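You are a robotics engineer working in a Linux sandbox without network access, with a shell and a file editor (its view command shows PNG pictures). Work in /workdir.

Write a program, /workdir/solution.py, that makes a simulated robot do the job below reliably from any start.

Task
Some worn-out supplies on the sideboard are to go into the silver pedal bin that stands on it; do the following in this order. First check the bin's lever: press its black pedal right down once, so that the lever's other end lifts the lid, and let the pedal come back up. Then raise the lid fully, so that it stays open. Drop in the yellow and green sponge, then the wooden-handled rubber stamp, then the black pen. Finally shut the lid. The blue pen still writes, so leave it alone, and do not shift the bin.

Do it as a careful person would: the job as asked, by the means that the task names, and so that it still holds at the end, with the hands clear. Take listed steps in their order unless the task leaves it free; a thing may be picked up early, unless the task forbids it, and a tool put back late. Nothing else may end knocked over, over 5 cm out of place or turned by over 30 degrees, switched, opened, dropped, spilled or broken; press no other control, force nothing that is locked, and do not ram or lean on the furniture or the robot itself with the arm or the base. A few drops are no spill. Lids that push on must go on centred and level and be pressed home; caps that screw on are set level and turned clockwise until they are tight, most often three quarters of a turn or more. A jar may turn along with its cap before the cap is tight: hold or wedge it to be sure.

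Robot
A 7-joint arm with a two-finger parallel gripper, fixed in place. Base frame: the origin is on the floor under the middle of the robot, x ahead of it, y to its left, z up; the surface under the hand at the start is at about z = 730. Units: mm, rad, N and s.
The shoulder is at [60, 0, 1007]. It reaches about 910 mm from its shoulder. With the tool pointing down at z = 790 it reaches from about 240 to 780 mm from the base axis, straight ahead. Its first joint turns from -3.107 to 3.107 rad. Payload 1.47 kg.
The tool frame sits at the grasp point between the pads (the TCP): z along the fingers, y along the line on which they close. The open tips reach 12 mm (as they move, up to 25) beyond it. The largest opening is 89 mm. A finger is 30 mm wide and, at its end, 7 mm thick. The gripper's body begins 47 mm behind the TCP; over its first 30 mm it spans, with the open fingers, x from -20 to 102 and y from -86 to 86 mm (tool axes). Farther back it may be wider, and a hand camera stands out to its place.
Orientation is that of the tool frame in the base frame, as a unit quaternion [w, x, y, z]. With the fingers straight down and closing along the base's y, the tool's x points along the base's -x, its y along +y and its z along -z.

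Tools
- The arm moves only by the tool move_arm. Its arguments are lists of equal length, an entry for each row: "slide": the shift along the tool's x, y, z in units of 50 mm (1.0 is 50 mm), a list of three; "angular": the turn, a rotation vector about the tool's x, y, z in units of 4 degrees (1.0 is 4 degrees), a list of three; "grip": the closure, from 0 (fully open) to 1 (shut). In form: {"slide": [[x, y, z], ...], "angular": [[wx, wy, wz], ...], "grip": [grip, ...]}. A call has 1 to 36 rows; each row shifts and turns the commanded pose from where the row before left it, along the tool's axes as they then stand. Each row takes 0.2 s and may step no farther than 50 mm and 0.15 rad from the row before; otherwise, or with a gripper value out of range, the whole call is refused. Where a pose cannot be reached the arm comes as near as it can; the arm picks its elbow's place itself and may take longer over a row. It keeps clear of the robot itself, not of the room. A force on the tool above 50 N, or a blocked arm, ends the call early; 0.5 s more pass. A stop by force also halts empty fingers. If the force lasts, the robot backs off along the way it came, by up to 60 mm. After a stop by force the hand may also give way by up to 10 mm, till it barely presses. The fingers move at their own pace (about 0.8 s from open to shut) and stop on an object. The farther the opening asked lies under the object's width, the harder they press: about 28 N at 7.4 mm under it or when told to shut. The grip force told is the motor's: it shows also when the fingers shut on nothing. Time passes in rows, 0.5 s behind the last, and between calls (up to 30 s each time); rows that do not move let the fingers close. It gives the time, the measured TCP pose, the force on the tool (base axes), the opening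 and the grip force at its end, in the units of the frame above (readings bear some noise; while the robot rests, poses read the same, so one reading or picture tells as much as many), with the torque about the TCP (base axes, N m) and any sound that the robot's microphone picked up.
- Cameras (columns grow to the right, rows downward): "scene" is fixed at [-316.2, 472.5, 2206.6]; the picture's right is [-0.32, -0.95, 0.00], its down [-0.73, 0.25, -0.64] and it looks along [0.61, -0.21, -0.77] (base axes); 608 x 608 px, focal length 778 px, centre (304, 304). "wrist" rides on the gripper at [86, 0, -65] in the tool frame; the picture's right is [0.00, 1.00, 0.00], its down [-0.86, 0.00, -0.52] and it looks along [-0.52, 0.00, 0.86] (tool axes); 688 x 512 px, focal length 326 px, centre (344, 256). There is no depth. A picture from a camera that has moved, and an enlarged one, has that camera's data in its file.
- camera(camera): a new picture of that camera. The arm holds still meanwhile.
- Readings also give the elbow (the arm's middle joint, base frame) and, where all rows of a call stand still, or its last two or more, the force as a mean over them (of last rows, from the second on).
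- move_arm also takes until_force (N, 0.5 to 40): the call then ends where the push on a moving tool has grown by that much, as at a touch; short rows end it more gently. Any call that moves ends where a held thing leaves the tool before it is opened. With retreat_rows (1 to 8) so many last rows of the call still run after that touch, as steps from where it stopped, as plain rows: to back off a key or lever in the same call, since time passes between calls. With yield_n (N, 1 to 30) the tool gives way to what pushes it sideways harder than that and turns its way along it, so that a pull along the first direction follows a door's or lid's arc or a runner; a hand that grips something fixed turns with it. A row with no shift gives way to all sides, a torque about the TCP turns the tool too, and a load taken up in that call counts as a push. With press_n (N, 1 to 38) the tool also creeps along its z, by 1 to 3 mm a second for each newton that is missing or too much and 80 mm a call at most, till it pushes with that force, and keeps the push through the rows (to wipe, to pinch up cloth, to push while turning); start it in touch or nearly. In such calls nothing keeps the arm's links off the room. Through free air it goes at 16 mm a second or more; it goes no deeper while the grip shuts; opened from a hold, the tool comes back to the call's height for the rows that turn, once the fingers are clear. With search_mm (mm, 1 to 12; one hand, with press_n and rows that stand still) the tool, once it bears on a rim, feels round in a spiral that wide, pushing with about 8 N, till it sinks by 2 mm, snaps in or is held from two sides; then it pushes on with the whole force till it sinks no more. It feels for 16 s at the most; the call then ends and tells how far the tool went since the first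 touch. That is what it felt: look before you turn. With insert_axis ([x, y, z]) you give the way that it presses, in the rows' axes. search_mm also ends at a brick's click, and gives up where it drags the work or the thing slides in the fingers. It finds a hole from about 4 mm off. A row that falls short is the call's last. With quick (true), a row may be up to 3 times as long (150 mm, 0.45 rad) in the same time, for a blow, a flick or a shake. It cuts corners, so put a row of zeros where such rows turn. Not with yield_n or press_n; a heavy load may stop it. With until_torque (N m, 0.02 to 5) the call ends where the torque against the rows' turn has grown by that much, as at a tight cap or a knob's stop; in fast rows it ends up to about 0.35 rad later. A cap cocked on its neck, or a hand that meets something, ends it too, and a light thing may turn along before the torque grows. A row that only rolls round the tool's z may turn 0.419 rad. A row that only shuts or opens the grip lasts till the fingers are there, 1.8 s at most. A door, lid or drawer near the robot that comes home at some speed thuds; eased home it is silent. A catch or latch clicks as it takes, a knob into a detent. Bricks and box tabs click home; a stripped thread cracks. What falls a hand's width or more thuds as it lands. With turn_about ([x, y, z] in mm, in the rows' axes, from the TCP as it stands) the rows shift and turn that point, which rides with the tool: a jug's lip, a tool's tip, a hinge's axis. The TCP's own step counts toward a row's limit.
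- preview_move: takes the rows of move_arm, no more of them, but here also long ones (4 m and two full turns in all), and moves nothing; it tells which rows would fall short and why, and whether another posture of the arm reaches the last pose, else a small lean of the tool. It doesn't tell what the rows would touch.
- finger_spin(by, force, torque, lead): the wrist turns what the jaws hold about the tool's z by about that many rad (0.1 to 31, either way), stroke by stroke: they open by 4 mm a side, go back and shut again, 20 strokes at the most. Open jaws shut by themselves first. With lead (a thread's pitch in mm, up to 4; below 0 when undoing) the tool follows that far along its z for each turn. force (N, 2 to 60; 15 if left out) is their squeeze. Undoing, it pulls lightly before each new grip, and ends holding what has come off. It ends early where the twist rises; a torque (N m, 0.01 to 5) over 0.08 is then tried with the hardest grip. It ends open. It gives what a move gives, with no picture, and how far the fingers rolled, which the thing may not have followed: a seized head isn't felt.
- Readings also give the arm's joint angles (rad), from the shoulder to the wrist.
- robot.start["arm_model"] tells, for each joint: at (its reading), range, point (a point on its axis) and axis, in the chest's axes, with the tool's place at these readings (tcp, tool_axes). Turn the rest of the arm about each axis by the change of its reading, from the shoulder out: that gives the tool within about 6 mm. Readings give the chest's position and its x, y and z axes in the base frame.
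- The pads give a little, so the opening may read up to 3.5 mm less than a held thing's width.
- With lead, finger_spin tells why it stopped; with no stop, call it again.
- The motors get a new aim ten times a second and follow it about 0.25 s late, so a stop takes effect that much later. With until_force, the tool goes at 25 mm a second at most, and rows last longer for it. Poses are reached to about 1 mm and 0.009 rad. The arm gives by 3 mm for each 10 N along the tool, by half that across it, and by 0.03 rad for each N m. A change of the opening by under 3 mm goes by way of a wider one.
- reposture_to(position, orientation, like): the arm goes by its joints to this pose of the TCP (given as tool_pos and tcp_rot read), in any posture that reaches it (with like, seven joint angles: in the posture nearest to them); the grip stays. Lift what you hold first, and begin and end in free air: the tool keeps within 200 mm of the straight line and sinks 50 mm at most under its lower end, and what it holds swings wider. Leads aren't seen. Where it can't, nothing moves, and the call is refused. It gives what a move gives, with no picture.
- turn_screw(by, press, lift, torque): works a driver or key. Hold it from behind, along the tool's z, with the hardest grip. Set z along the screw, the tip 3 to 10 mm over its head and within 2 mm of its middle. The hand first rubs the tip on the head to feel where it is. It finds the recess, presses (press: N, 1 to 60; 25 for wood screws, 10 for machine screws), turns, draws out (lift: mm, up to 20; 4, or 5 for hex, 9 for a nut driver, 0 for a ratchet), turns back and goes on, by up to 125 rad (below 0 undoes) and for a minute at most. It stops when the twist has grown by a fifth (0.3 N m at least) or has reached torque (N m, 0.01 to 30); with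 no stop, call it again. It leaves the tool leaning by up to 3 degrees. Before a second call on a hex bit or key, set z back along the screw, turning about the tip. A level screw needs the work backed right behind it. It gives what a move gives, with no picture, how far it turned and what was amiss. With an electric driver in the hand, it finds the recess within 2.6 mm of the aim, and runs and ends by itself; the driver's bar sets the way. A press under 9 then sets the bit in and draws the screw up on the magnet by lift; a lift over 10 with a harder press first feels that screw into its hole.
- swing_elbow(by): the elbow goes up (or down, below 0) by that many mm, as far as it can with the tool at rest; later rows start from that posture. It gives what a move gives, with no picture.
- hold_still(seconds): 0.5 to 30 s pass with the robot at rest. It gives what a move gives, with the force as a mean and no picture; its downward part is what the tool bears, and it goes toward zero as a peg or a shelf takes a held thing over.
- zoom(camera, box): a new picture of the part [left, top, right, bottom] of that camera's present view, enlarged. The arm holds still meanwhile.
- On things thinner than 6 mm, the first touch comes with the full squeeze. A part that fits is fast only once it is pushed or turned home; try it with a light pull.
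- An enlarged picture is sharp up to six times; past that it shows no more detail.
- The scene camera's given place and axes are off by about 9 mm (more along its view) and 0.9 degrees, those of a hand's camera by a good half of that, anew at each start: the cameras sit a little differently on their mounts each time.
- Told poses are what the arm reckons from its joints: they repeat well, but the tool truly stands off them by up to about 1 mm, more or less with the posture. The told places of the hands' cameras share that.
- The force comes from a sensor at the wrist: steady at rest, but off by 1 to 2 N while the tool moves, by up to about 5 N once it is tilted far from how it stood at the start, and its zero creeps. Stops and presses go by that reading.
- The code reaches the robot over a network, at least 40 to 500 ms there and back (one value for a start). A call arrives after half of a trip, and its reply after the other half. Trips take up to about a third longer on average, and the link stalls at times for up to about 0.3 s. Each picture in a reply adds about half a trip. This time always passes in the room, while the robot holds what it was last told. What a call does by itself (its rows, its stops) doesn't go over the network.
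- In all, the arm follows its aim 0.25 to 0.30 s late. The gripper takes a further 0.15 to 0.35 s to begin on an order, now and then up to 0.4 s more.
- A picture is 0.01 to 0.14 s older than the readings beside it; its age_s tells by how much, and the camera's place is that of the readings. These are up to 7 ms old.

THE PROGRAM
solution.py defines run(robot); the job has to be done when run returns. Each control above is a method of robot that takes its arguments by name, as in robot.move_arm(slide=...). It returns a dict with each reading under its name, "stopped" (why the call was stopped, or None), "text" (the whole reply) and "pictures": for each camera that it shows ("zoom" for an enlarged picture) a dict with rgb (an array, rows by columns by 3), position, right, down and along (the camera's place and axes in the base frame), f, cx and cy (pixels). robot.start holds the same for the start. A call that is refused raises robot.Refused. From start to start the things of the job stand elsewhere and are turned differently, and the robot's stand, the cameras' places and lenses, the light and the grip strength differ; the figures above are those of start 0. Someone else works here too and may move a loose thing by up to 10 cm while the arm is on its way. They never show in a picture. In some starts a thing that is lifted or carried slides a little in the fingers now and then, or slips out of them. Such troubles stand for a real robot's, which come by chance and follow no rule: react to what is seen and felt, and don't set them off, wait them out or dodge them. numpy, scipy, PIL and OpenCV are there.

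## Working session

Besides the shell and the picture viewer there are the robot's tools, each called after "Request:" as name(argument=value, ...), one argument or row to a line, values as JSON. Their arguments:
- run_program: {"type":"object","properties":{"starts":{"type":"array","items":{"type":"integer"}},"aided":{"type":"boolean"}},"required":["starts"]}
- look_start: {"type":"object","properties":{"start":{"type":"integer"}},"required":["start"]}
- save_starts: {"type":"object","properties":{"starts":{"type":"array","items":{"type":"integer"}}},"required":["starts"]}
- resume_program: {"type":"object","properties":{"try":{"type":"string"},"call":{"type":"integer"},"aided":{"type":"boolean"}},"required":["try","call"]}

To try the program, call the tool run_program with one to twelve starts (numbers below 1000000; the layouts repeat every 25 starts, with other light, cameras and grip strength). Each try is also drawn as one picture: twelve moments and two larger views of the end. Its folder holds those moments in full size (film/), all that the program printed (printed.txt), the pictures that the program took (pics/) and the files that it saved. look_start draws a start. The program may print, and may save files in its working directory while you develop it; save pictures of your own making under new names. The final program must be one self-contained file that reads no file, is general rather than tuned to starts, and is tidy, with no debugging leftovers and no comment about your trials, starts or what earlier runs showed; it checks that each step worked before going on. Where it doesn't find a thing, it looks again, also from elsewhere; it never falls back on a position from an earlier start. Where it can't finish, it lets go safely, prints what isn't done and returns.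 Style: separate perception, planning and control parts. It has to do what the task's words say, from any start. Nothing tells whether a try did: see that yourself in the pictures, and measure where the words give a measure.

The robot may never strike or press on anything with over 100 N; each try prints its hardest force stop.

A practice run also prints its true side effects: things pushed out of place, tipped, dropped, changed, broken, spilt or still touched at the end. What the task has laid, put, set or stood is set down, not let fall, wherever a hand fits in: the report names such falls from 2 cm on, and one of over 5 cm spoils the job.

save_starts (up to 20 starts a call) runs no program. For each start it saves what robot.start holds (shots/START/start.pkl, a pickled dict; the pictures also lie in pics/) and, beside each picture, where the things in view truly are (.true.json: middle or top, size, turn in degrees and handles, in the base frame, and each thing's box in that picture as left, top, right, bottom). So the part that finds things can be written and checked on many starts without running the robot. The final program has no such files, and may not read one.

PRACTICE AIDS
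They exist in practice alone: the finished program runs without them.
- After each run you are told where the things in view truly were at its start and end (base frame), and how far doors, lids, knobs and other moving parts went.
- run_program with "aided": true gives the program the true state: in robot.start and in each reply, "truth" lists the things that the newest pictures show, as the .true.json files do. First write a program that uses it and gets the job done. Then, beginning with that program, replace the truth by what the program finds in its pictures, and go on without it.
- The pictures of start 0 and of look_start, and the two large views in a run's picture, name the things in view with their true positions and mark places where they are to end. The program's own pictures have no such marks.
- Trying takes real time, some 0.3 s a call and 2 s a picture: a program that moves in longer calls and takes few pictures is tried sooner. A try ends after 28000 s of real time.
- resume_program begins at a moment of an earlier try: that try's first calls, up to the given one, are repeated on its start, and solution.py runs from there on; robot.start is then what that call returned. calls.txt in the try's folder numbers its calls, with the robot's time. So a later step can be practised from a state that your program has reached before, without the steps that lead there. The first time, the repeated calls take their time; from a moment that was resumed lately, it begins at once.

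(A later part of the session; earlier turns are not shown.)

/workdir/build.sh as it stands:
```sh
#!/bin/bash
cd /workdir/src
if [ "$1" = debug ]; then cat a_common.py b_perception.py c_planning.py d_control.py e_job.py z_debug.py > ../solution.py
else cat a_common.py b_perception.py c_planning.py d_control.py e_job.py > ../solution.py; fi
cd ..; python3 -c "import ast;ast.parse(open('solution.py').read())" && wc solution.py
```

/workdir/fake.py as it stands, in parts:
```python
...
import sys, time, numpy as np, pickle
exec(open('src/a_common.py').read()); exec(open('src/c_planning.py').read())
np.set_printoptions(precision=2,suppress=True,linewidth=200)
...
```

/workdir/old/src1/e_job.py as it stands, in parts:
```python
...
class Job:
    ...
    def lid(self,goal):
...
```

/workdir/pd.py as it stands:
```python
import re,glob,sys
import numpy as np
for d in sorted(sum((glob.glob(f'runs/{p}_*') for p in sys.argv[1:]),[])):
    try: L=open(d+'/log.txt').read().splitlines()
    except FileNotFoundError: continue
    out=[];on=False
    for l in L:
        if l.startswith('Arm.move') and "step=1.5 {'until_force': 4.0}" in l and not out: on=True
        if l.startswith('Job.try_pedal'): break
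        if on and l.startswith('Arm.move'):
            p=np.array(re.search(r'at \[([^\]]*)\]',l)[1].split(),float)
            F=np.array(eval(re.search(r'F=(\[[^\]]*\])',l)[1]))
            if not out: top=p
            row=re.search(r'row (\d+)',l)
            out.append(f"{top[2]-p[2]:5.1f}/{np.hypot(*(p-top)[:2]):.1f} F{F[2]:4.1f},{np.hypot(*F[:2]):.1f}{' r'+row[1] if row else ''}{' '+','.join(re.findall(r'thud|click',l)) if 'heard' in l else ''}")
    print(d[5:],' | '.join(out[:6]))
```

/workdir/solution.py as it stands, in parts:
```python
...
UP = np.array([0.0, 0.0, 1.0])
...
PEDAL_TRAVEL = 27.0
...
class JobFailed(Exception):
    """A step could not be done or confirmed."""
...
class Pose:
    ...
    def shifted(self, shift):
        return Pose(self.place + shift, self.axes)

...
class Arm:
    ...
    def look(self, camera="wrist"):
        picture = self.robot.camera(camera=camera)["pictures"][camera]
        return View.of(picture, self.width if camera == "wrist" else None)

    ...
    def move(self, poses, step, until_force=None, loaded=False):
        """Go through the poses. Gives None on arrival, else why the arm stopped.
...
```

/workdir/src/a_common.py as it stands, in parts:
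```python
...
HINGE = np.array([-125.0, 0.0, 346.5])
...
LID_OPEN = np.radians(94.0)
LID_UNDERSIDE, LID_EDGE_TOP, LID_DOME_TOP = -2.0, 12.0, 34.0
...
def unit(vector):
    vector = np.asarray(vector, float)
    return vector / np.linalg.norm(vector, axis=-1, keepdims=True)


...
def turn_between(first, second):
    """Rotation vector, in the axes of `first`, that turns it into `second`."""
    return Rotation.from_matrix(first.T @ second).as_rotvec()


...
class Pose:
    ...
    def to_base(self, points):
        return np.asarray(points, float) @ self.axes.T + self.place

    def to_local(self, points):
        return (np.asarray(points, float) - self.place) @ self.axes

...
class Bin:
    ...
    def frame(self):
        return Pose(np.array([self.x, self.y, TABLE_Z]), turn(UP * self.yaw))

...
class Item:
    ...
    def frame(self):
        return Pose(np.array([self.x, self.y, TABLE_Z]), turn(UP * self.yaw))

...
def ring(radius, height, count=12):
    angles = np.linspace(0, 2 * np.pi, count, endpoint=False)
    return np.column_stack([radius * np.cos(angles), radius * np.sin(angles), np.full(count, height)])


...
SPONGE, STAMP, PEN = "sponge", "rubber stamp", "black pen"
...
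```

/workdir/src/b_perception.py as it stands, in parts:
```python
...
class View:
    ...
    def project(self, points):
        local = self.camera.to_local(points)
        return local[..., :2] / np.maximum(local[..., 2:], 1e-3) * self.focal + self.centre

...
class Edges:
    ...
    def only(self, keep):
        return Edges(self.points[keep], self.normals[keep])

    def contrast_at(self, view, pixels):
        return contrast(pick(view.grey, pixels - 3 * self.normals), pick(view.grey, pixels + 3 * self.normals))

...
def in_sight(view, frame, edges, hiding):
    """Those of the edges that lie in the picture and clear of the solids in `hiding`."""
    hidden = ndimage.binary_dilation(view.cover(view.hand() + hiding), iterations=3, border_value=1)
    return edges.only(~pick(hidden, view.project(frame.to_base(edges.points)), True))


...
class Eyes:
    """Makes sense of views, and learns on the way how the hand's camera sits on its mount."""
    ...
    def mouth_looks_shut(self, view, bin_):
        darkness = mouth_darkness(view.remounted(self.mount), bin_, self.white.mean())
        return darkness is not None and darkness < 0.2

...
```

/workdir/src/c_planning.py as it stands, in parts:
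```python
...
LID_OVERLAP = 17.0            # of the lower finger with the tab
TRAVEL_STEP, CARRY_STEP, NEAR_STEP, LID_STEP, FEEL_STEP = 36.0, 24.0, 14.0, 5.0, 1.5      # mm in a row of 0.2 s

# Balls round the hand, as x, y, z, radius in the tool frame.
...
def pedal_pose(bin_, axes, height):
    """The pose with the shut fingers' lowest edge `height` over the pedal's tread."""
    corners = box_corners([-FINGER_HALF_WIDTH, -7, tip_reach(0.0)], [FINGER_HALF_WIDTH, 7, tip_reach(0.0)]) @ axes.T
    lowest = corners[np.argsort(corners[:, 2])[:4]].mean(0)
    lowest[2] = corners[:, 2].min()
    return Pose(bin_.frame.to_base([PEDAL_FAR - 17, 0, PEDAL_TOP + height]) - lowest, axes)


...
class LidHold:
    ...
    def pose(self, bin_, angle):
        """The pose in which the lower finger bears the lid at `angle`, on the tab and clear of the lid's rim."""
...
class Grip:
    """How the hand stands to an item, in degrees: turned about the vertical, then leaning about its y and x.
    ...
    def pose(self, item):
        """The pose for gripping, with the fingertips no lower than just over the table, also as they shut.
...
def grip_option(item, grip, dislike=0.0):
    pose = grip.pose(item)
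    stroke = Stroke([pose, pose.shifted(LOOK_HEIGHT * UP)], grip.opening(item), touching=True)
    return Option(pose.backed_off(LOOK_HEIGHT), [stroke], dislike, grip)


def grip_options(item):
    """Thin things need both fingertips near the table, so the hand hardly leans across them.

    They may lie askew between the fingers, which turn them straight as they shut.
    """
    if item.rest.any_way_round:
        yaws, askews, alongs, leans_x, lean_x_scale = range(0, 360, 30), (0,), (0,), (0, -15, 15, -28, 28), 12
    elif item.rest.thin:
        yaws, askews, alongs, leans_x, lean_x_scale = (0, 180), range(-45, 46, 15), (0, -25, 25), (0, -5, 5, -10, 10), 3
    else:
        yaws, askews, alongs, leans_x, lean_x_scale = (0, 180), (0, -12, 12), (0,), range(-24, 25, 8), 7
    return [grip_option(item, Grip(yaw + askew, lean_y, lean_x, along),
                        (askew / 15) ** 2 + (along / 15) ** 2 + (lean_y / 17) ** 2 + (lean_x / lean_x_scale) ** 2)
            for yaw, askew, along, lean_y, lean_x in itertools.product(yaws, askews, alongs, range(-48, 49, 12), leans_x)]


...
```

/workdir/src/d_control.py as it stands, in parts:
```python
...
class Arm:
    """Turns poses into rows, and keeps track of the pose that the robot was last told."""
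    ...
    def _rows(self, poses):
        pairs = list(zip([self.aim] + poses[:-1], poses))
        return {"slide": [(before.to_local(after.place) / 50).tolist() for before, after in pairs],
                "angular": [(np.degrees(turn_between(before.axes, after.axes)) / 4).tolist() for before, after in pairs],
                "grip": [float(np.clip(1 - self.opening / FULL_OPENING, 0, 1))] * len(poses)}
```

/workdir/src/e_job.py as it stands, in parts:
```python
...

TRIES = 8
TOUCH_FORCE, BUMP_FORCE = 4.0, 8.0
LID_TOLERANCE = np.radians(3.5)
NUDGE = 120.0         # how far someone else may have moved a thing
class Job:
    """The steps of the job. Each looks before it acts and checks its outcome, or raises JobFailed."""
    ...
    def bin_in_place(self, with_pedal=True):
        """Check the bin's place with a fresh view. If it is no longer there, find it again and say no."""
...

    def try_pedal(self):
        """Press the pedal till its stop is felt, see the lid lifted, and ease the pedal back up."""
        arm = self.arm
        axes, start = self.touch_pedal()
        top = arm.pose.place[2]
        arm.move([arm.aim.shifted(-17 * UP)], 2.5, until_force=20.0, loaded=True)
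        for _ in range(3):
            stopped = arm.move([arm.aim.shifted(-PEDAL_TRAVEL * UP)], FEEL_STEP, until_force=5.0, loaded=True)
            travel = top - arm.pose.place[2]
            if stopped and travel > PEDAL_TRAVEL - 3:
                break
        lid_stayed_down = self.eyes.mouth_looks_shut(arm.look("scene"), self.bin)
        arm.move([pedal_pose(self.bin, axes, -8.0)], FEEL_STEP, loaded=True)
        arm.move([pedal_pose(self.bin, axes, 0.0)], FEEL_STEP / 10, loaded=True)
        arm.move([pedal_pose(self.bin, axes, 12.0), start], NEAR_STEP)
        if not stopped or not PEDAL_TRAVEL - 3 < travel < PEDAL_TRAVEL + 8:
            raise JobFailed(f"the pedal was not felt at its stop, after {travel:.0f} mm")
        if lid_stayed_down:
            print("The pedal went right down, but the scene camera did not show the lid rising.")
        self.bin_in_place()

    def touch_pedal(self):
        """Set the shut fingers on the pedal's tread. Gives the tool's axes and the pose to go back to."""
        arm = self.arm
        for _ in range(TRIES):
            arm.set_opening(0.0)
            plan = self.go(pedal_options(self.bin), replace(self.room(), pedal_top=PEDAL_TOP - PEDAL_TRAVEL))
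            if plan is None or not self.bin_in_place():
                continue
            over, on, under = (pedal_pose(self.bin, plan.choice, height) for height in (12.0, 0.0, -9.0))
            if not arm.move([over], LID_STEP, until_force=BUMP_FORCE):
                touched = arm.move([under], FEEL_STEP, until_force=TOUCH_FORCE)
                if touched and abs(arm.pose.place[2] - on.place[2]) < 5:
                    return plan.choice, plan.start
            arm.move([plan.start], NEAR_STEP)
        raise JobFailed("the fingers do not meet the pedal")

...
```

```bash
cd /workdir && cp -r src old/src2 && python3 - <<'EOF'
import re
def sub(path, old, new):
    s=open(path).read()
    assert s.count(old)==1, (path, old, s.count(old))
    open(path,'w').write(s.replace(old,new))

s=open('src/e_job.py').read()
a=s.index('    def try_pedal(self):'); b=s.index('    def touch_pedal(self):')
s=s[:a]+'''    def try_pedal(self):
        """Press the pedal till its stop is felt, see the lid lifted, and ease the pedal back up."""
        arm = self.arm
        for _ in range(PEDAL_TRIES):
            axes, start = self.touch_pedal()
            at_stop = self.press_pedal()
            lid_stayed_down = self.eyes.mouth_looks_shut(arm.look("scene"), self.bin)
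            arm.move([pedal_pose(self.bin, axes, -8.0)], FEEL_STEP, loaded=True)
            arm.move([pedal_pose(self.bin, axes, 0.0)], FEEL_STEP / 10, loaded=True)
            arm.move([pedal_pose(self.bin, axes, 12.0), start], NEAR_STEP)
            self.bin_in_place()
            if at_stop:
                if lid_stayed_down:
                    print("The pedal went right down, but the scene camera did not show the lid rising.")
                return
        raise JobFailed("the pedal was not felt at its stop")

    def press_pedal(self):
        """From the first touch, take up the lid's weight, then feel for the stop. Tells whether it is met there."""
        arm = self.arm
        top, bearing = arm.pose.place[2], arm.aim.shifted(-0.6 * PEDAL_TRAVEL * UP)
        for _ in range(PEDAL_TRIES):
            if arm.aim.place[2] > bearing.place[2]:
                arm.move([bearing], PEDAL_STEP, until_force=PEDAL_FORCE, loaded=True)
            stopped = arm.move([arm.aim.shifted(-PEDAL_TRAVEL * UP)], PEDAL_STEP, until_force=STOP_FORCE, loaded=True)
            travel = top - arm.pose.place[2]
            if travel > PEDAL_TRAVEL + 8:
                return False
            if stopped and travel > PEDAL_TRAVEL - 3:
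                return True
        return False

'''+s[b:]
open('src/e_job.py','w').write(s)
sub('src/e_job.py','''TRIES = 8
TOUCH_FORCE, BUMP_FORCE = 4.0, 8.0
''','''TRIES, PEDAL_TRIES = 8, 3
TOUCH_FORCE, BUMP_FORCE = 4.0, 8.0
PEDAL_FORCE, STOP_FORCE = 30.0, 6.0       # the most for lifting the lid by the pedal, and the rise at its stop
''')
sub('src/c_planning.py','''TRAVEL_STEP, CARRY_STEP, NEAR_STEP, LID_STEP, FEEL_STEP = 36.0, 24.0, 14.0, 5.0, 1.5      # mm in a row of 0.2 s
''','''
# Speeds, as mm in a row of 0.2 s.
TRAVEL_STEP, CARRY_STEP, NEAR_STEP, LID_STEP, FEEL_STEP, PEDAL_STEP = 36.0, 24.0, 14.0, 5.0, 1.5, 1.0
''')
EOF
awk 'length>120{print FILENAME":"FNR": "length": "$0}' src/[a-e]*.py; ./build.sh; python3 -m pyflakes solution.py 2>&1 | head; python3 - <<'EOF'
import re,ast
s=open('/workdir/solution.py').read()
t=ast.parse(s)
names=set()
for n in ast.walk(t):
    if isinstance(n,(ast.FunctionDef,ast.ClassDef)): names.add(n.name)
for n in t.body:
    if isinstance(n,ast.Assign):
        for x in ast.walk(n.targets[0]):
            if isinstance(x,ast.Name): names.add(x.id)
    if isinstance(n,(ast.Import,ast.ImportFrom)):
        names|={a.asname or a.name for a in n.names}
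print([n for n in names if len(re.findall(r'\b'+n+r'\b',s))<2])
EOF
sed -n 150,185p src/b_perception.py
```

```text
src/b_perception.py:167: 121:     return [bin_.frame.to_base(body), bin_.frame.to_base(pedal), lid.to_base(tab), lid.to_base(dome - HINGE * [1, 0, 0])]
src/b_perception.py:184: 121:         parts.append(in_sight(view, bin_.frame, band.only(np.sum(outward * unit(eye - points), 1) > 0.12), [pedal, tab]))
src/b_perception.py:289: 122:         scores.append(edges.contrast_at(view, view.project(lid.to_base(edges.points))).sum() / max(len(edges.points), 12))
src/c_planning.py:309: 121:     return [(bin_.frame.to_base(target), bin_.frame.axes @ direction, distance) for target, direction, distance in looks]
src/c_planning.py:327: 122:         ((130, 0, 150), (-0.8, 0, -1), 420), ((90, 210, 0), (-0.3, -0.1, -1), 400), ((90, -230, 0), (-0.3, 0.1, -1), 400),
src/c_planning.py:328: 121:         ((-90, 200, 0), (-0.4, -0.3, -1), 380), ((-90, -230, 0), (-0.8, 0, -1), 420), ((200, 0, 0), (-0.6, 0, -1), 300)])
src/c_planning.py:415: 121:     return min(np.linspace(0, LID_OPEN, 95), key=lambda angle: np.linalg.norm(hold.pose(bin_, angle).place - pose.place))
src/c_planning.py:490: 122:             for yaw, askew, along, lean_y, lean_x in itertools.product(yaws, askews, alongs, range(-48, 49, 12), leans_x)]
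src/d_control.py:84: 121:                 "angular": [(np.degrees(turn_between(before.axes, after.axes)) / 4).tolist() for before, after in pairs],
 1591  8963 77023 solution.py
python3.13: No module named pyflakes
[]


def rounded_slab(near, far, half_width, bottom, top, radius):
    return np.vstack([centre + ring(radius, 0, 8) for centre in box_corners(
        [near + radius, radius - half_width, bottom], [far - radius, half_width - radius, top])])


PEDAL = rounded_slab(PEDAL_NEAR, PEDAL_FAR, PEDAL_HALF_WIDTH, PEDAL_BOTTOM, PEDAL_TOP, 10.0)
TAB = rounded_slab(TAB_NEAR - 13, TAB_FAR, TAB_HALF_WIDTH, TAB_BOTTOM, TAB_TOP, 7.0)


def bin_solids(bin_, margin=0.0):
    """The bin's body, pedal, tab and lid as convex solids."""
    radius, lid = BIN_RADIUS + margin, bin_.lid_frame()
    body = np.vstack([ring(radius, 0, 24), ring(radius, BIN_HEIGHT, 24)])
    dome = np.vstack([ring(radius, LID_UNDERSIDE, 24), ring(radius, LID_EDGE_TOP, 24), ring(60, LID_DOME_TOP)])
    pedal, tab = (solid + margin * unit(solid - solid.mean(0)) for solid in (PEDAL, TAB))
    return [bin_.frame.to_base(body), bin_.frame.to_base(pedal), lid.to_base(tab), lid.to_base(dome - HINGE * [1, 0, 0])]


def in_sight(view, frame, edges, hiding):
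    """Those of the edges that lie in the picture and clear of the solids in `hiding`."""
    hidden = ndimage.binary_dilation(view.cover(view.hand() + hiding), iterations=3, border_value=1)
    return edges.only(~pick(hidden, view.project(frame.to_base(edges.points)), True))


def bin_edges(view, bin_):
    """The edges in sight of the pedal, of the foot's band and of the rim's band, in the bin's frame."""
    body, pedal, tab, _ = bin_solids(bin_)
    eye, outward = bin_.frame.to_local(view.camera.place), ring(1.0, 0.0, 90)
    parts = [in_sight(view, bin_.frame, outline_edges(view, bin_.frame, PEDAL), [body])]
    for height, dark_side in ((FOOT_BAND_TOP, -UP), (RIM_BAND_BOTTOM, UP)):
        points = outward * BIN_RADIUS + UP * height
        band = line_edges(view, bin_.frame, points, np.cross(UP, outward), dark_side)
        parts.append(in_sight(view, bin_.frame, band.only(np.sum(outward * unit(eye - points), 1) > 0.12), [pedal, tab]))
    return parts
```

```bash
cd /workdir && python3 - <<'EOF'
def sub(path, old, new):
    s=open(path).read()
    assert s.count(old)==1, (path, old, s.count(old))
    open(path,'w').write(s.replace(old,new))
P='src/b_perception.py'; C='src/c_planning.py'; D='src/d_control.py'
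sub(P,'''    dome = np.vstack([ring(radius, LID_UNDERSIDE, 24), ring(radius, LID_EDGE_TOP, 24), ring(60, LID_DOME_TOP)])
''','''    dome = np.vstack([ring(radius, LID_UNDERSIDE, 24), ring(radius, LID_EDGE_TOP, 24), ring(60, LID_DOME_TOP)])
    dome[:, 0] -= HINGE[0]
''')
sub(P,'lid.to_base(dome - HINGE * [1, 0, 0])]','lid.to_base(dome)]')
sub(P,'''        parts.append(in_sight(view, bin_.frame, band.only(np.sum(outward * unit(eye - points), 1) > 0.12), [pedal, tab]))
''','''        facing = np.sum(outward * unit(eye - points), 1) > 0.12
        parts.append(in_sight(view, bin_.frame, band.only(facing), [pedal, tab]))
''')
sub(P,'''        scores.append(edges.contrast_at(view, view.project(lid.to_base(edges.points))).sum() / max(len(edges.points), 12))
''','''        contrasts = edges.contrast_at(view, view.project(lid.to_base(edges.points)))
        scores.append(contrasts.sum() / max(len(contrasts), 12))
''')
sub(C,'''    return [(bin_.frame.to_base(target), bin_.frame.axes @ direction, distance) for target, direction, distance in looks]
''','''    frame = bin_.frame
    return [(frame.to_base(target), frame.axes @ direction, distance) for target, direction, distance in looks]
''')
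sub(C,'''        ((130, 0, 150), (-0.8, 0, -1), 420), ((90, 210, 0), (-0.3, -0.1, -1), 400), ((90, -230, 0), (-0.3, 0.1, -1), 400),
        ((-90, 200, 0), (-0.4, -0.3, -1), 380), ((-90, -230, 0), (-0.8, 0, -1), 420), ((200, 0, 0), (-0.6, 0, -1), 300)])
''','''        ((130, 0, 150), (-0.8, 0, -1), 420), ((90, 210, 0), (-0.3, -0.1, -1), 400),
        ((90, -230, 0), (-0.3, 0.1, -1), 400), ((-90, 200, 0), (-0.4, -0.3, -1), 380),
        ((-90, -230, 0), (-0.8, 0, -1), 420), ((200, 0, 0), (-0.6, 0, -1), 300)])
''')
sub(C,'''    return min(np.linspace(0, LID_OPEN, 95), key=lambda angle: np.linalg.norm(hold.pose(bin_, angle).place - pose.place))
''','''    angles = np.linspace(0, LID_OPEN, 95)
    return min(angles, key=lambda angle: np.linalg.norm(hold.pose(bin_, angle).place - pose.place))
''')
sub(C,'''    return [grip_option(item, Grip(yaw + askew, lean_y, lean_x, along),
                        (askew / 15) ** 2 + (along / 15) ** 2 + (lean_y / 17) ** 2 + (lean_x / lean_x_scale) ** 2)
            for yaw, askew, along, lean_y, lean_x in itertools.product(yaws, askews, alongs, range(-48, 49, 12), leans_x)]
''','''    leans_y = range(-48, 49, 12)
    return [grip_option(item, Grip(yaw + askew, lean_y, lean_x, along),
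                        (askew / 15) ** 2 + (along / 15) ** 2 + (lean_y / 17) ** 2 + (lean_x / lean_x_scale) ** 2)
            for yaw, askew, along, lean_y, lean_x in itertools.product(yaws, askews, alongs, leans_y, leans_x)]
''')
sub(D,'''        return {"slide": [(before.to_local(after.place) / 50).tolist() for before, after in pairs],
                "angular": [(np.degrees(turn_between(before.axes, after.axes)) / 4).tolist() for before, after in pairs],
''','''        shifts = np.array([before.to_local(after.place) for before, after in pairs])
        turns = np.array([turn_between(before.axes, after.axes) for before, after in pairs])
        return {"slide": (shifts / 50).tolist(), "angular": (np.degrees(turns) / 4).tolist(),
''')
EOF
cat > src/y_faults.py <<'EOF'


# ---- development only: pretend that some checks fail, to exercise the fallbacks ----
_n = {}
def _once(key, times=1):
    _n[key] = _n.get(key, 0) + 1
    return _n[key] <= times
_job = []
_init = Job.__init__
def _new_init(self, robot):
    _init(self, robot); _job.append(self)
Job.__init__ = _new_init

_sb = Eyes.search_bin
Eyes.search_bin = lambda s, v: None if _once("sb", BLIND) else _sb(s, v)

_mv = Arm.move
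def _move(s, poses, step, until_force=None, loaded=False):
    if until_force == PEDAL_FORCE and _once("pedal"):
        until_force = 9.0
    return _mv(s, poses, step, until_force=until_force, loaded=loaded)
Arm.move = _move

_la = Eyes.lid_angle
Eyes.lid_angle = lambda s, v, b: None if b.lid > 1 and _once("la") else _la(s, v, b)

_ml = Eyes.mouth_looks_shut
def _shut(s, v, b):
    j = _job[0]
    if j.arm.holds_something and _once("ml" + j.to_go[0]):
        return True
    return _ml(s, v, b)
Eyes.mouth_looks_shut = _shut

_fi = Eyes.find_item
def _find(s, v, b, name, last=None):
    j = _job[0]
    if b.lid > 1 and name == PEN and j.to_go[0] == PEN and _once("fi", 6):
        return None
    return _fi(s, v, b, name, last)
Eyes.find_item = _find
BLIND = 1
EOF
cat > build.sh <<'EOF'
#!/bin/bash
cd /workdir/src
parts="a_common.py b_perception.py c_planning.py d_control.py e_job.py"
case "$1" in
  debug) parts="$parts z_debug.py";;
  faults) parts="$parts y_faults.py z_debug.py";;
esac
cat $parts > ../solution.py
cd ..; python3 -c "import ast;ast.parse(open('solution.py').read())" && wc solution.py
EOF
sed -i 's/\b_n\b/_count/g' src/y_faults.py
awk 'length>120{print FILENAME":"FNR": "length": "$0}' src/[a-e]*.py; ./build.sh faults
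```

```text
 1681  9400 80415 solution.py
```

Request:
run_program(
  starts=[204,200,206,223],
  aided=true,
)

```text
start 204: the program ran to its end; ended at 570 s after 275 calls; force stops 0; side effects: none; picture: runs/015_start204/film.png
truly, at the start (base frame, mm): pedal middle [629.0, 148.0, 769.0], turned to -0.0 degrees (shut 0.0, open 6.0); pedal bin lid middle [735.0, 43.0, 1093.0], turned to -0.0 degrees (shut 0.0, open 94.0); sponge middle [495.0, -14.0, 746.0]; pedal bin middle [735.0, 42.0, 902.0], turned -135.0 degrees; rubber stamp middle [594.0, -113.0, 769.0], turned 45.0 degrees; pen middle [754.0, 271.0, 735.0], turned 45.0 degrees
truly, at the end (base frame, mm): pedal middle [630.0, 149.0, 769.0], turned to -0.0 degrees (shut 0.0, open 6.0); pedal bin lid middle [735.0, 43.0, 1093.0], turned to -0.0 degrees (shut 0.0, open 94.0); pedal bin middle [736.0, 42.0, 902.0], turned -135.0 degrees
truly, parts that move: pedal turns from 0 (shut) to 6 (open) degrees: -0 at the start, -0 to 6.4 on the way, -0 at the end; pedal bin lid turns from 0 (shut) to 94 (open) degrees: -0 at the start, -0 to 94 on the way, -0 at the end; right sideboard door turns from 0 (shut) to 108 (open) degrees: 0 at the start, 0 to 0 on the way, 0 at the end; left supply cupboard door turns from 0 (shut) to 108 (open) degrees: 0 at the start, 0 to 0 on the way, 0 at the end; parcel scale tare button slides from 0 (shut) to 2 (open) mm: -0 at the start, -0 to -0 on the way, -0 at the end

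start 200: the program ran to its end; ended at 510 s after 315 calls; force stops 0; side effects: none; picture: runs/015_start200/film.png
truly, at the start (base frame, mm): pedal middle [390.0, 300.0, 769.0], turned to -0.0 degrees (shut 0.0, open 6.0); pedal bin lid middle [539.0, 300.0, 1093.0], turned to -0.0 degrees (shut 0.0, open 94.0); sponge middle [410.0, 90.0, 746.0]; pedal bin middle [540.0, 300.0, 902.0], turned -90.0 degrees; rubber stamp middle [550.0, 90.0, 769.0], turned 90.0 degrees; pen middle [391.0, 475.0, 735.0], turned 90.0 degrees
truly, at the end (base frame, mm): pedal middle [390.0, 300.0, 769.0], turned to -0.0 degrees (shut 0.0, open 6.0); pedal bin lid middle [539.0, 300.0, 1093.0], turned to -0.0 degrees (shut 0.0, open 94.0); pedal bin middle [540.0, 300.0, 902.0], turned -90.0 degrees
truly, parts that move: pedal turns from 0 (shut) to 6 (open) degrees: -0 at the start, -0 to 6.4 on the way, -0 at the end; pedal bin lid turns from 0 (shut) to 94 (open) degrees: -0 at the start, -0 to 94 on the way, -0 at the end; right sideboard door turns from 0 (shut) to 108 (open) degrees: 0 at the start, 0 to 0 on the way, 0 at the end; left supply cupboard door turns from 0 (shut) to 108 (open) degrees: 0 at the start, 0 to 0 on the way, 0 at the end; parcel scale tare button slides from 0 (shut) to 2 (open) mm: -0 at the start, -0 to -0 on the way, -0 at the end
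Stopped: the lid is not to be seen. Not done: shut the lid.

start 206: the program ran to its end; ended at 351 s after 178 calls; force stops 0; side effects: none; picture: runs/015_start206/film.png
truly, at the start (base frame, mm): pedal middle [559.0, -64.0, 769.0], turned to -0.0 degrees (shut 0.0, open 6.0); pedal bin lid middle [664.0, -169.0, 1093.0], turned to -0.0 degrees (shut 0.0, open 94.0); sponge middle [424.0, -226.0, 746.0]; pedal bin middle [665.0, -170.0, 902.0], turned -135.0 degrees; rubber stamp middle [523.0, -325.0, 769.0], turned 45.0 degrees; pen middle [683.0, 59.0, 735.0], turned 45.0 degrees
truly, at the end (base frame, mm): pedal middle [559.0, -64.0, 769.0], turned to -0.0 degrees (shut 0.0, open 6.0); pedal bin lid middle [769.0, -274.0, 1204.0], turned to 94.0 degrees (shut 0.0, open 94.0); pedal bin middle [665.0, -170.0, 902.0], turned -135.0 degrees; pen middle [683.0, 59.0, 735.0], turned 45.0 degrees
truly, parts that move: pedal turns from 0 (shut) to 6 (open) degrees: -0 at the start, -0 to 6.4 on the way, -0 at the end; pedal bin lid turns from 0 (shut) to 94 (open) degrees: -0 at the start, -0 to 94 on the way, 94 at the end; right sideboard door turns from 0 (shut) to 108 (open) degrees: 0 at the start, 0 to 0 on the way, 0 at the end; left supply cupboard door turns from 0 (shut) to 108 (open) degrees: 0 at the start, 0 to 0 on the way, 0 at the end; parcel scale tare button slides from 0 (shut) to 2 (open) mm: -0 at the start, -0 to -0 on the way, -0 at the end
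Stopped: the black pen is not to be seen. Not done: drop in the black pen, shut the lid.

start 223: the program ran to its end; ended at 582 s after 243 calls; force stops 0; side effects: none; picture: runs/015_start223/film.png
truly, at the start (base frame, mm): pedal middle [490.0, 250.0, 769.0], turned to -0.0 degrees (shut 0.0, open 6.0); pedal bin lid middle [639.0, 250.0, 1093.0], turned to -0.0 degrees (shut 0.0, open 94.0); sponge middle [510.0, 40.0, 746.0]; pedal bin middle [640.0, 250.0, 902.0], turned -90.0 degrees; rubber stamp middle [650.0, 40.0, 769.0], turned 90.0 degrees; pen middle [491.0, 425.0, 735.0], turned 90.0 degrees
truly, at the end (base frame, mm): pedal middle [490.0, 250.0, 769.0], turned to -0.0 degrees (shut 0.0, open 6.0); pedal bin lid middle [639.0, 250.0, 1093.0], turned to -0.0 degrees (shut 0.0, open 94.0); pedal bin middle [640.0, 250.0, 902.0], turned -90.0 degrees
truly, parts that move: pedal turns from 0 (shut) to 6 (open) degrees: -0 at the start, -0 to 6.4 on the way, -0 at the end; pedal bin lid turns from 0 (shut) to 94 (open) degrees: -0 at the start, -0 to 94 on the way, -0 at the end; right sideboard door turns from 0 (shut) to 108 (open) degrees: 0 at the start, 0 to 0 on the way, 0 at the end; left supply cupboard door turns from 0 (shut) to 108 (open) degrees: 0 at the start, 0 to 0 on the way, 0 at the end; parcel scale tare button slides from 0 (shut) to 2 (open) mm: -0 at the start, -0 to -0 on the way, -0 at the end
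```

```bash
cd /workdir; python3 pd.py 015; python3 rep.py runs/015_* | grep -v step=0.15 | cut -c1-200; echo; tail -60 runs/015_start200/log.txt | cut -c1-220
```

```text
015_start200   0.0/0.0 F 0.9,0.6 r11 |   0.0/0.2 F 1.2,0.6 r6 |   0.0/0.2 F 1.1,0.4 r4 |  11.1/0.6 F12.4,5.7 |  28.5/0.9 F 3.1,1.2 r20 click |   5.8/0.4 F10.3,3.1
015_start204   0.0/0.0 F 0.5,0.2 r11 |   0.0/0.2 F 1.0,0.6 r7 |   0.0/0.3 F 0.9,0.3 r5 |   8.2/0.8 F13.0,4.7 |  28.0/0.9 F 2.6,1.1 r21 click |   5.7/1.6 F 9.5,0.4
015_start206   0.0/0.0 F-1.1,1.4 r10 |   0.0/0.1 F-0.8,1.4 r6 |   0.0/0.2 F-0.9,1.5 r5 |  11.0/0.1 F10.8,5.8 |  28.5/0.4 F 1.0,2.1 r20 click |   6.4/1.1 F 7.7,3.6
015_start223   0.0/0.0 F 1.4,0.4 r9 |   0.0/0.2 F 1.5,0.7 r6 |   0.0/0.3 F 1.3,0.4 r4 |  10.2/0.1 F13.0,5.8 |  27.7/0.9 F 2.9,1.1 r20 click |   6.5/0.7 F 9.8,3.7
## runs/015_start200 Stopped: the lid is not to be seen. Not done: shut the lid.
    0 Eyes.search_bin [0.0s] None
    1 Arm.move [0.0s] n=1 step=1.0 {'until_force': 30.0, 'loaded': True} -> stopped in row 6:  t=25.4 at [379.8 300.6 802.5] w=0.0 F=[-0.6, -0.1, 1.2] 
    1 Arm.move [0.0s] n=1 step=1.0 {'until_force': 6.0, 'loaded': True} -> stopped in row 4:  t=26.9 at [379.8 300.6 802.5] w=0.0 F=[-0.4, 0.0, 1.1] 
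    1 Arm.move [0.0s] n=1 step=1.0 {'until_force': 6.0, 'loaded': True} -> stopped in row 20:  t=35.5 at [380.8 301.1 774. ] w=0.0 F=[-0.9, -0.8, 3.1] ['heard: click']
    3 Planner.rank [0.0s] 1 plans best 38.4 None
    3 Arm.move [0.0s] n=1 step=5.0 {'until_force': 4.0} -> stopped in row 17:  t=138.7 at [412.   86.7 770.7] w=22.0 F=[0.1, 0.0, 1.3] 
    Job.put_back [0.1s] ==== () -> None
    3 Eyes.search_bin [0.5s] None
    Job.drop_in [4.9s] ==== ('sponge',) -> False
    Job.search [1.2s] ==== ('sponge',) -> True
    Job.put_back [0.1s] ==== () -> None
    5 Eyes.search_bin [0.7s] None
    Job.drop_in [6.0s] ==== ('rubber stamp',) -> False
    Job.search [0.9s] ==== ('rubber stamp',) -> True
    Job.pick_up [1.9s] ==== ('black pen',) -> False
    Job.search [4.6s] ==== ('black pen',) -> True
    7 Arm.move [0.0s] n=2 step=1.5 {'until_force': 4.0} -> stopped in row 13:  t=354.5 at [389.7 472.8 759.1] w=37.5 F=[0.0, 0.2, 0.5] 
    7 Planner.rank [0.0s] 1 plans best 48.7 None
    Job.put_back [0.1s] ==== () -> None
    7 Eyes.search_bin [0.7s] None
    7 Eyes.search_bin [0.5s] None
    7 Arm.reposture [0.0s] t=395.2 at [ 326.8    3.6 1228.7] w=38.1 F=[0.0, 0.3, 0.0] 
    Job.drop_in [6.7s] ==== ('black pen',) -> False
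    Job.search [1.1s] ==== ('black pen',) -> True
    8 Arm.move [0.0s] n=2 step=1.5 {'until_force': 4.0} -> stopped in row 13:  t=434.3 at [390.2 472.1 759.1] w=38.1 F=[0.1, 0.1, 0.5] 
    9 Arm.move [0.0s] n=2 step=5.0 {'until_force': 8.0} -> the arm fell short t=496.9 at [ 377.1  300.5 1097.8] w=46.8 F=[-0.3, -0.5, 0.9] 
    9 Arm.move [0.0s] n=2 step=5.0 {'until_force': 16.0} -> the arm fell short t=502.3 at [ 381.   300.5 1095.3] w=46.8 F=[-0.5, -0.8, 0.8] 
    9 Arm.can_follow [0.0s] False
    9 Arm.can_follow [0.0s] False
    9 Arm.can_follow [0.0s] False
    9 Arm.can_follow [0.0s] False
    9 Arm.can_follow [0.0s] False
    9 Arm.can_follow [0.0s] False
    9 Arm.can_follow [0.0s] False
    9 Arm.can_follow [0.0s] False
    9 Arm.can_follow [0.0s] False
    9 Arm.can_follow [0.0s] False
    9 Arm.can_follow [0.0s] False
    9 Arm.can_follow [0.0s] False
    9 Arm.can_follow [0.0s] False
    9 Arm.can_follow [0.0s] False
    9 Arm.can_follow [0.0s] False
    9 Arm.can_follow [0.0s] False
    9 Planner.rank [1.0s] 67 plans best 20.9 None
    9 Arm.can_follow [0.0s] False
    9 Arm.can_follow [0.0s] False
    9 Arm.can_follow [0.0s] False
    9 Arm.can_follow [0.0s] False
    9 Arm.can_follow [0.0s] False
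    9 Arm.can_follow [0.0s] False
    9 Arm.can_follow [0.0s] False
    9 Arm.can_follow [0.0s] False
    9 Arm.can_follow [0.0s] False
    9 Arm.can_follow [0.0s] False
    9 Arm.can_follow [0.0s] False
    9 Arm.can_follow [0.0s] False
    9 Arm.can_follow [0.0s] False
    9 Arm.can_follow [0.0s] False
    9 Arm.can_follow [0.0s] False
    9 Arm.can_follow [0.0s] False
    9 Arm.can_follow [0.0s] False
    9 Arm.can_follow [0.0s] False
    9 Arm.can_follow [0.0s] False
    9 Arm.can_follow [0.0s] False
    9 Arm.can_follow [0.0s] False
    9 Arm.can_follow [0.0s] False
    9 Arm.can_follow [0.0s] False
    9 Arm.can_follow [0.0s] False
    9 Arm.can_follow [0.0s] False
    9 Arm.can_follow [0.0s] False
    9 Arm.can_follow [0.0s] False
    9 Arm.can_follow [0.0s] False
    9 Arm.can_follow [0.0s] False
    9 Arm.can_follow [0.0s] False
    9 Arm.can_follow [0.0s] False
    9 Arm.can_follow [0.0s] False
    9 Arm.can_follow [0.0s] False
    9 Arm.can_follow [0.0s] False
    9 Arm.can_follow [0.0s] False
    9 Arm.can_follow [0.0s] False
    9 Arm.can_follow [0.0s] False
    9 Arm.can_follow [0.0s] False
    9 Arm.can_follow [0.0s] False
    9 Arm.can_follow [0.0s] False
    9 Arm.can_follow [0.0s] False
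    9 Arm.can_follow [0.0s] False
    9 Arm.can_follow [0.0s] False
    9 Arm.can_follow [0.0s] False
    9 Arm.can_follow [0.0s] False
    9 Arm.can_follow [0.0s] False
    9 Arm.can_follow [0.0s] False
    9 Arm.can_follow [0.0s] False
    9 Arm.can_follow [0.0s] False
    9 Arm.can_follow [0.0s] False
    9 Arm.can_follow [0.0s] False
    9 Arm.can_follow [0.0s] False
    9 Arm.can_follow [0.0s] False
    9 Arm.can_follow [0.0s] False
    9 Arm.can_follow [0.0s] False
    9 Arm.can_follow [0.0s] False
    lid ['None', 'None', '93.5', 'None', 'None', '94.0', 'None', 'None', '95.0', 'None', 'None', '96.0', '94.5', 'None'] widths ['0.0', '22.9', '23.2', '0.0', '30.1', '30.1', '0.0', '9.9', '9.9', '0.0
## runs/015_start204 
    0 Eyes.search_bin [0.0s] None
    1 Arm.move [0.0s] n=1 step=1.0 {'until_force': 30.0, 'loaded': True} -> stopped in row 7:  t=26.8 at [626.1 153.5 803.5] w=0.0 F=[-0.6, 0.0, 1.0] 
    1 Arm.move [0.0s] n=1 step=1.0 {'until_force': 6.0, 'loaded': True} -> stopped in row 5:  t=28.4 at [626.  153.5 803.5] w=0.0 F=[-0.3, 0.0, 0.9] 
    1 Arm.move [0.0s] n=1 step=1.0 {'until_force': 6.0, 'loaded': True} -> stopped in row 21:  t=37.6 at [627.1 153.7 775.5] w=0.0 F=[-1.1, -0.2, 2.6] ['heard: click']
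    3 Planner.rank [0.0s] 3 plans best 23.8 None
    3 Arm.move [0.0s] n=1 step=5.0 {'until_force': 4.0} -> stopped in row 12:  t=144.2 at [491.5 -17.3 799.4] w=5.2 F=[-0.6, -0.9, 2.1] 
    Job.put_back [0.1s] ==== () -> None
    3 Eyes.search_bin [0.5s] None
    Job.drop_in [4.7s] ==== ('sponge',) -> False
    Job.search [1.0s] ==== ('sponge',) -> True
    5 Arm.move [0.0s] n=1 step=5.0 {'until_force': 4.0} -> stopped in row 18:  t=248.2 at [ 596.4 -110.3  794.3] w=31.1 F=[0.1, -0.1, 0.5] 
    Job.put_back [0.1s] ==== () -> None
    5 Eyes.search_bin [0.6s] None
    Job.drop_in [5.4s] ==== ('rubber stamp',) -> False
    Job.search [1.0s] ==== ('rubber stamp',) -> True
    Job.pick_up [1.3s] ==== ('black pen',) -> False
    Job.search [2.9s] ==== ('black pen',) -> True
    Job.pick_up [1.6s] ==== ('black pen',) -> False
    Job.search [0.3s] ==== ('black pen',) -> True
    Job.pick_up [1.6s] ==== ('black pen',) -> False
    Job.search [0.3s] ==== ('black pen',) -> True
    Job.pick_up [1.6s] ==== ('black pen',) -> False
    Job.search [1.1s] ==== ('black pen',) -> True
    Job.pick_up [1.6s] ==== ('black pen',) -> False
    Job.search [0.3s] ==== ('black pen',) -> True
    7 Arm.move [0.0s] n=2 step=5.0 {'until_force': 4.0} -> stopped in row 19:  t=390.5 at [442.6 -96.7 771.5] w=37.7 F=[0.1, 0.4, 0.1] 
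    Job.pick_up [1.6s] ==== ('black pen',) -> False
    Job.search [1.8s] ==== ('black pen',) -> True
    7 Arm.move [0.0s] n=2 step=1.5 {'until_force': 4.0} -> stopped in row 14:  t=420.5 at [768.  287.3 759.4] w=55.5 F=[-0.2, -0.4, 0.9] 
    7 Planner.rank [0.1s] 2 plans best 51.2 None
    Job.put_back [0.1s] ==== () -> None
    7 Eyes.search_bin [0.5s] None
    7 Eyes.search_bin [0.5s] None
    7 Arm.reposture [0.0s] t=459.8 at [ 325.5   25.6 1229.7] w=38.1 F=[-0.1, -0.1, -0.2] 
    Job.drop_in [6.0s] ==== ('black pen',) -> False
    Job.search [0.9s] ==== ('black pen',) -> True
    8 Arm.move [0.0s] n=2 step=1.5 {'until_force': 4.0} -> stopped in row 14:  t=498.0 at [740.5 280.8 758.6] w=45.9 F=[-0.3, -0.3, 0.7] 
    lid ['None', 'None', '93.5', 'None', 'None', '93.0', 'None', 'None', '93.0', 'None', 'None', '93.5', '94.0', 'None', '0.0'] widths ['0.0', '23.3', '22.9', '0.0', '31.1', '31.1', '0.0', '10.0', '10
## runs/015_start206 Stopped: the black pen is not to be seen. Not done: drop in the black pen, shut the lid.
    0 Eyes.search_bin [0.0s] None
    1 Arm.move [0.0s] n=1 step=1.0 {'until_force': 30.0, 'loaded': True} -> stopped in row 6:  t=24.9 at [553.9 -54.6 802.6] w=0.0 F=[-0.7, 1.2, -0.8] 
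    1 Arm.move [0.0s] n=1 step=1.0 {'until_force': 6.0, 'loaded': True} -> stopped in row 5:  t=26.4 at [553.8 -54.6 802.6] w=0.0 F=[-0.6, 1.4, -0.9] 
    1 Arm.move [0.0s] n=1 step=1.0 {'until_force': 6.0, 'loaded': True} -> stopped in row 20:  t=35.1 at [554.2 -55.  774.1] w=0.0 F=[-1.2, 1.7, 1.0] ['heard: click']
    3 Planner.rank [0.0s] 3 plans best 25.2 None
    3 Arm.move [0.0s] n=1 step=5.0 {'until_force': 4.0} -> stopped in row 18:  t=136.0 at [ 425.  -224.4  769. ] w=25.7 F=[-0.5, -0.2, 1.8] 
    Job.put_back [0.1s] ==== () -> None
    3 Eyes.search_bin [0.5s] None
    3 Eyes.search_bin [0.5s] None
    3 Arm.reposture [0.0s] t=146.7 at [ 420.2   96.1 1229.4] w=88.3 F=[-0.1, 0.1, -0.2] 
    Job.drop_in [5.7s] ==== ('sponge',) -> False
    Job.search [1.1s] ==== ('sponge',) -> True
    Job.put_back [0.1s] ==== () -> None
    5 Eyes.search_bin [0.7s] None
    Job.drop_in [5.9s] ==== ('rubber stamp',) -> False
    Job.search [1.1s] ==== ('rubber stamp',) -> True
    Job.pick_up [1.4s] ==== ('black pen',) -> False
    Job.search [4.9s] ==== ('black pen',) -> False
    lid ['None', 'None', '93.0', 'None', 'None', '93.0', 'None', 'None', '93.5'] widths ['0.0', '26.5', '26.7', '0.0', '30.0', '30.0', '0.0']
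## runs/015_start223 
    0 Eyes.search_bin [0.0s] None
    1 Arm.move [0.0s] n=1 step=1.0 {'until_force': 30.0, 'loaded': True} -> stopped in row 6:  t=30.8 at [481.3 250.4 802.4] w=0.0 F=[-0.6, -0.3, 1.5] 
    1 Arm.move [0.0s] n=1 step=1.0 {'until_force': 6.0, 'loaded': True} -> stopped in row 4:  t=32.5 at [481.2 250.4 802.4] w=0.0 F=[-0.4, 0.1, 1.3] 
    1 Arm.move [0.0s] n=1 step=1.0 {'until_force': 6.0, 'loaded': True} -> stopped in row 20:  t=41.6 at [482.3 250.6 774.7] w=0.0 F=[-1.0, -0.5, 2.9] ['heard: click']
    3 Planner.rank [0.0s] 2 plans best 37.1 None
    3 Arm.move [0.0s] n=1 step=5.0 {'until_force': 4.0} -> stopped in row 18:  t=156.2 at [505.5  38.7 771.5] w=22.4 F=[-0.7, 0.1, 1.2] 
    Job.put_back [0.1s] ==== () -> None
    3 Eyes.search_bin [0.5s] None
    Job.drop_in [5.1s] ==== ('sponge',) -> False
    Job.search [1.0s] ==== ('sponge',) -> True
    Job.put_back [0.1s] ==== () -> None
    Job.drop_in [5.5s] ==== ('rubber stamp',) -> False
    Job.search [1.1s] ==== ('rubber stamp',) -> True
    Job.pick_up [1.4s] ==== ('black pen',) -> False
    Job.search [4.0s] ==== ('black pen',) -> True
    7 Arm.move [0.0s] n=2 step=1.5 {'until_force': 4.0} -> stopped in row 11:  t=425.9 at [489.2 424.7 758.7] w=38.4 F=[-0.5, -0.6, 0.3] 
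    7 Planner.rank [0.0s] 2 plans best 36.8 None
    7 Arm.move [0.0s] n=1 step=5.0 {'until_force': 4.0} -> stopped in row 18:  t=449.5 at [489.3 424.3 760.4] w=9.9 F=[-0.2, -0.3, 0.6] 
    Job.put_back [0.1s] ==== () -> None
    7 Eyes.search_bin [0.6s] None
    7 Eyes.search_bin [0.6s] None
    Job.drop_in [6.6s] ==== ('black pen',) -> False
    Job.search [0.9s] ==== ('black pen',) -> True
    8 Arm.move [0.0s] n=2 step=1.5 {'until_force': 4.0} -> stopped in row 11:  t=509.4 at [497.8 423.2 756.1] w=46.1 F=[-0.7, 0.1, 0.3] 
    10 Planner.rank [0.1s] 0 plans 
    lid ['None', 'None', '93.0', 'None', 'None', '94.5', 'None', 'None', '93.5', 'None', 'None', '93.0', '94.0', 'None', '0.0'] widths ['0.0', '22.8', '22.0', '0.0', '30.0', '30.0', '0.0', '10.4', '9.

Arm.can_follow [0.0s] False
Arm.can_follow [0.0s] False
Arm.can_follow [0.0s] False
Arm.can_follow [0.0s] False
Arm.can_follow [0.0s] False
Planner.rank [0.1s] 19 plans best 12.2 None
Arm.can_follow [0.0s] False
Arm.can_follow [0.0s] False
Arm.can_follow [0.0s] False
Arm.can_follow [0.0s] False
Arm.can_follow [0.0s] False
Arm.can_follow [0.0s] False
Arm.can_follow [0.0s] False
Arm.can_follow [0.0s] False
Planner.rank [0.5s] 48 plans best 18.0 None
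Arm.can_follow [0.0s] False
Arm.can_follow [0.0s] False
Arm.can_follow [0.0s] False
Arm.can_follow [0.0s] False
Arm.can_follow [0.0s] False
Arm.can_follow [0.0s] False
Arm.can_follow [0.0s] False
Arm.can_follow [0.0s] False
Planner.rank [0.1s] 19 plans best 12.2 None
Arm.can_follow [0.0s] False
Arm.can_follow [0.0s] False
Arm.can_follow [0.0s] False
Arm.can_follow [0.0s] False
Arm.can_follow [0.0s] False
Arm.can_follow [0.0s] False
Arm.can_follow [0.0s] False
Arm.can_follow [0.0s] False
Planner.rank [0.8s] 61 plans best 18.5 None
Arm.can_follow [0.0s] False
Arm.can_follow [0.0s] False
Arm.can_follow [0.0s] False
Arm.can_follow [0.0s] False
Arm.can_follow [0.0s] False
Arm.can_follow [0.0s] False
Arm.can_follow [0.0s] False
Arm.can_follow [0.0s] False
Planner.rank [0.1s] 19 plans best 12.2 None
Arm.can_follow [0.0s] False
Arm.can_follow [0.0s] False
Arm.can_follow [0.0s] False
Arm.can_follow [0.0s] False
Arm.can_follow [0.0s] False
Arm.can_follow [0.0s] False
Arm.can_follow [0.0s] False
Arm.can_follow [0.0s] False
Planner.rank [0.1s] 19 plans best 12.2 None
Arm.can_follow [0.0s] False
Arm.can_follow [0.0s] False
Arm.can_follow [0.0s] False
Arm.can_follow [0.0s] False
Arm.can_follow [0.0s] False
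Arm.can_follow [0.0s] False
Arm.can_follow [0.0s] False
Arm.can_follow [0.0s] False
Job.withdraw [0.1s] ==== () -> None
```

```bash
cd /workdir && tail -52 runs/015_start206/log.txt | cut -c1-200; cat mos.py pic.py
```

```text
Job.drop_in [1.1s] ==== ('rubber stamp',) -> True
Job.throw_away [10.9s] ==== ('rubber stamp',) -> None
Arm.set_opening [0.0s] 88.7 t=294.8 at [ 669.1 -165.6 1187.6] w=88.8 F=[0.4, 0.2, -0.4] 
Planner.rank [1.2s] 64 plans best 4.8 Grip(yaw=165, lean_y=12, lean_x=0, along=0)
Arm.can_follow [0.0s] True
Arm.move [0.0s] n=7 step=36.0 {} -> None t=302.8 at [699.5  69.8 843.3] w=88.8 F=[0.3, -0.3, 0.5] 
Arm.look [0.0s] ()
Eyes.find_item [0.0s] black pen: None
Job.pick_up [1.4s] ==== ('black pen',) -> False
Arm.set_opening [0.0s] 88.7 t=302.8 at [699.5  69.8 843.3] w=88.8 F=[0.3, -0.3, 0.5] 
Arm.look [0.0s] ()
Eyes.find_item [0.0s] black pen: None
Planner.rank [0.6s] 99 plans best 1.6 None
Arm.can_follow [0.0s] True
Arm.move [0.0s] n=1 step=36.0 {} -> None t=306.2 at [655.5 137.4 917.1] w=88.8 F=[0.0, 0.7, -1.6] 
Arm.look [0.0s] ()
Eyes.find_item [0.0s] black pen: None
Planner.rank [0.6s] 118 plans best 1.9 None
Arm.can_follow [0.0s] True
Arm.move [0.0s] n=8 step=36.0 {} -> None t=314.9 at [ 465.    52.5 1153.7] w=88.8 F=[0.0, 0.2, -0.4] 
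Arm.look [0.0s] ()
Eyes.find_item [0.0s] black pen: None
Planner.rank [0.5s] 150 plans best 1.5 None
Arm.can_follow [0.0s] True
Arm.move [0.0s] n=1 step=36.0 {} -> None t=318.5 at [ 392.  -250.8 1026.7] w=88.8 F=[0.3, -0.3, 0.5] 
Arm.look [0.0s] ()
Eyes.find_item [0.0s] black pen: None
Planner.rank [0.6s] 127 plans best 2.0 None
Arm.can_follow [0.0s] True
Arm.move [0.0s] n=4 step=36.0 {} -> None t=324.0 at [ 689.5  119.2 1016.7] w=88.8 F=[0.0, 1.0, -1.1] 
Arm.look [0.0s] ()
Eyes.find_item [0.0s] black pen: None
Planner.rank [0.5s] 125 plans best 2.5 None
Arm.can_follow [0.0s] True
Arm.move [0.0s] n=6 step=36.0 {} -> None t=330.6 at [ 478.  -321.4  985.5] w=88.8 F=[-0.4, 0.9, -1.0] 
Arm.look [0.0s] ()
Eyes.find_item [0.2s] black pen: None
Planner.rank [0.6s] 73 plans best 3.3 None
Arm.can_follow [0.0s] True
Arm.move [0.0s] n=3 step=36.0 {} -> None t=338.4 at [742.8 102.  957.8] w=88.8 F=[-1.0, 1.7, -3.1] 
Arm.look [0.0s] ()
Eyes.find_item [0.1s] black pen: None
Planner.rank [0.6s] 143 plans best 1.5 None
Arm.can_follow [0.0s] True
Arm.move [0.0s] n=8 step=36.0 {} -> None t=347.4 at [487.1  32.  920.9] w=88.8 F=[0.4, -0.5, 0.1] 
Arm.look [0.0s] ()
Eyes.find_item [0.1s] black pen: None
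Job.search [4.9s] ==== ('black pen',) -> False
Planner.rank [0.2s] 40 plans best 0.4 None
Arm.can_follow [0.0s] True
Arm.move [0.0s] n=1 step=36.0 {} -> None t=350.6 at [ 420.9   97.6 1229.5] w=88.8 F=[0.3, -0.5, -0.5] 
Job.withdraw [0.2s] ==== () -> None
import sys, cv2, numpy as np
def mosaic(files,out,cols=3,w=688,h=512,gain=1.0):
    ims=[]
    for f in files:
        im=cv2.imread(f) if isinstance(f,str) else f
        s=min(w/im.shape[1],h/im.shape[0]); im=cv2.resize(im,None,fx=s,fy=s,interpolation=cv2.INTER_AREA if s<1 else cv2.INTER_CUBIC)
        im=np.clip(255*(im/255.)**(1/gain),0,255).astype(np.uint8)
        c=np.zeros((h,w,3),np.uint8); c[:im.shape[0],:im.shape[1]]=im[:h,:w]
        if isinstance(f,str): cv2.putText(c,f.split('/')[-1][:-4],(5,20),0,0.6,(0,255,255),1)
        ims.append(c)
    while len(ims)%cols: ims.append(np.zeros((h,w,3),np.uint8))
    cv2.imwrite(out,np.vstack([np.hstack(ims[i:i+cols]) for i in range(0,len(ims),cols)]))
if __name__=='__main__':
    import argparse
    ap=argparse.ArgumentParser(); ap.add_argument('files',nargs='+'); ap.add_argument('-c',type=int,default=3); ap.add_argument('-w',type=int,default=688); ap.add_argument('-H',type=int,default=512); ap.add_argument('-g',type=float,default=1.3); ap.add_argument('-o',default='my/m.png')
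    a=ap.parse_args(); mosaic(a.files,a.o,a.c,a.w,a.H,a.g)
"""Pairs each look in a run's log with its picture."""
import glob,json,re,sys,numpy as np,cv2
def looks(run):
    P=sorted(f for f in glob.glob(run+'/pics/*.png') if not f.split('/')[-1].startswith('000')); out=[]; w=88.7; mount=np.zeros(7); b=None; i=0
    T=open(run+'/log.txt').read(); T=re.sub(r'\n(?=[ \-\d])',' ',T)
    for l in T.splitlines():
        m=re.search(r' w=([\d.]+)',l)
        if m: w=float(m[1])
        if l.startswith('Arm.look'): out.append(dict(file=P[i],w=w,lines=[],mount=mount,bin=b)); i+=1
        elif l.startswith('Eyes') and out:
            out[-1]['lines'].append(l)
            m=re.search(r'confirm_bin.*\(([-\d.]+),([-\d.]+),([-\d.]+),.*mount \[(.*)\]',l)
            if m: b=[float(m[k]) for k in(1,2,3)]; mount=np.array(m[4].split(),float); out[-1].update(mount=mount,bin=b)
    return out
def picture(f):
    d=json.load(open(f[:-4]+'.json')); d['rgb']=cv2.imread(f)[...,::-1]; return d
if __name__=='__main__':
    for L in looks(sys.argv[1]):
        s=[l.split('] ',1)[1] for l in L['lines'] if 'find_item' in l and re.search(sys.argv[2],l)]
        if s: print(L['file'].split('/')[-1],s)
```

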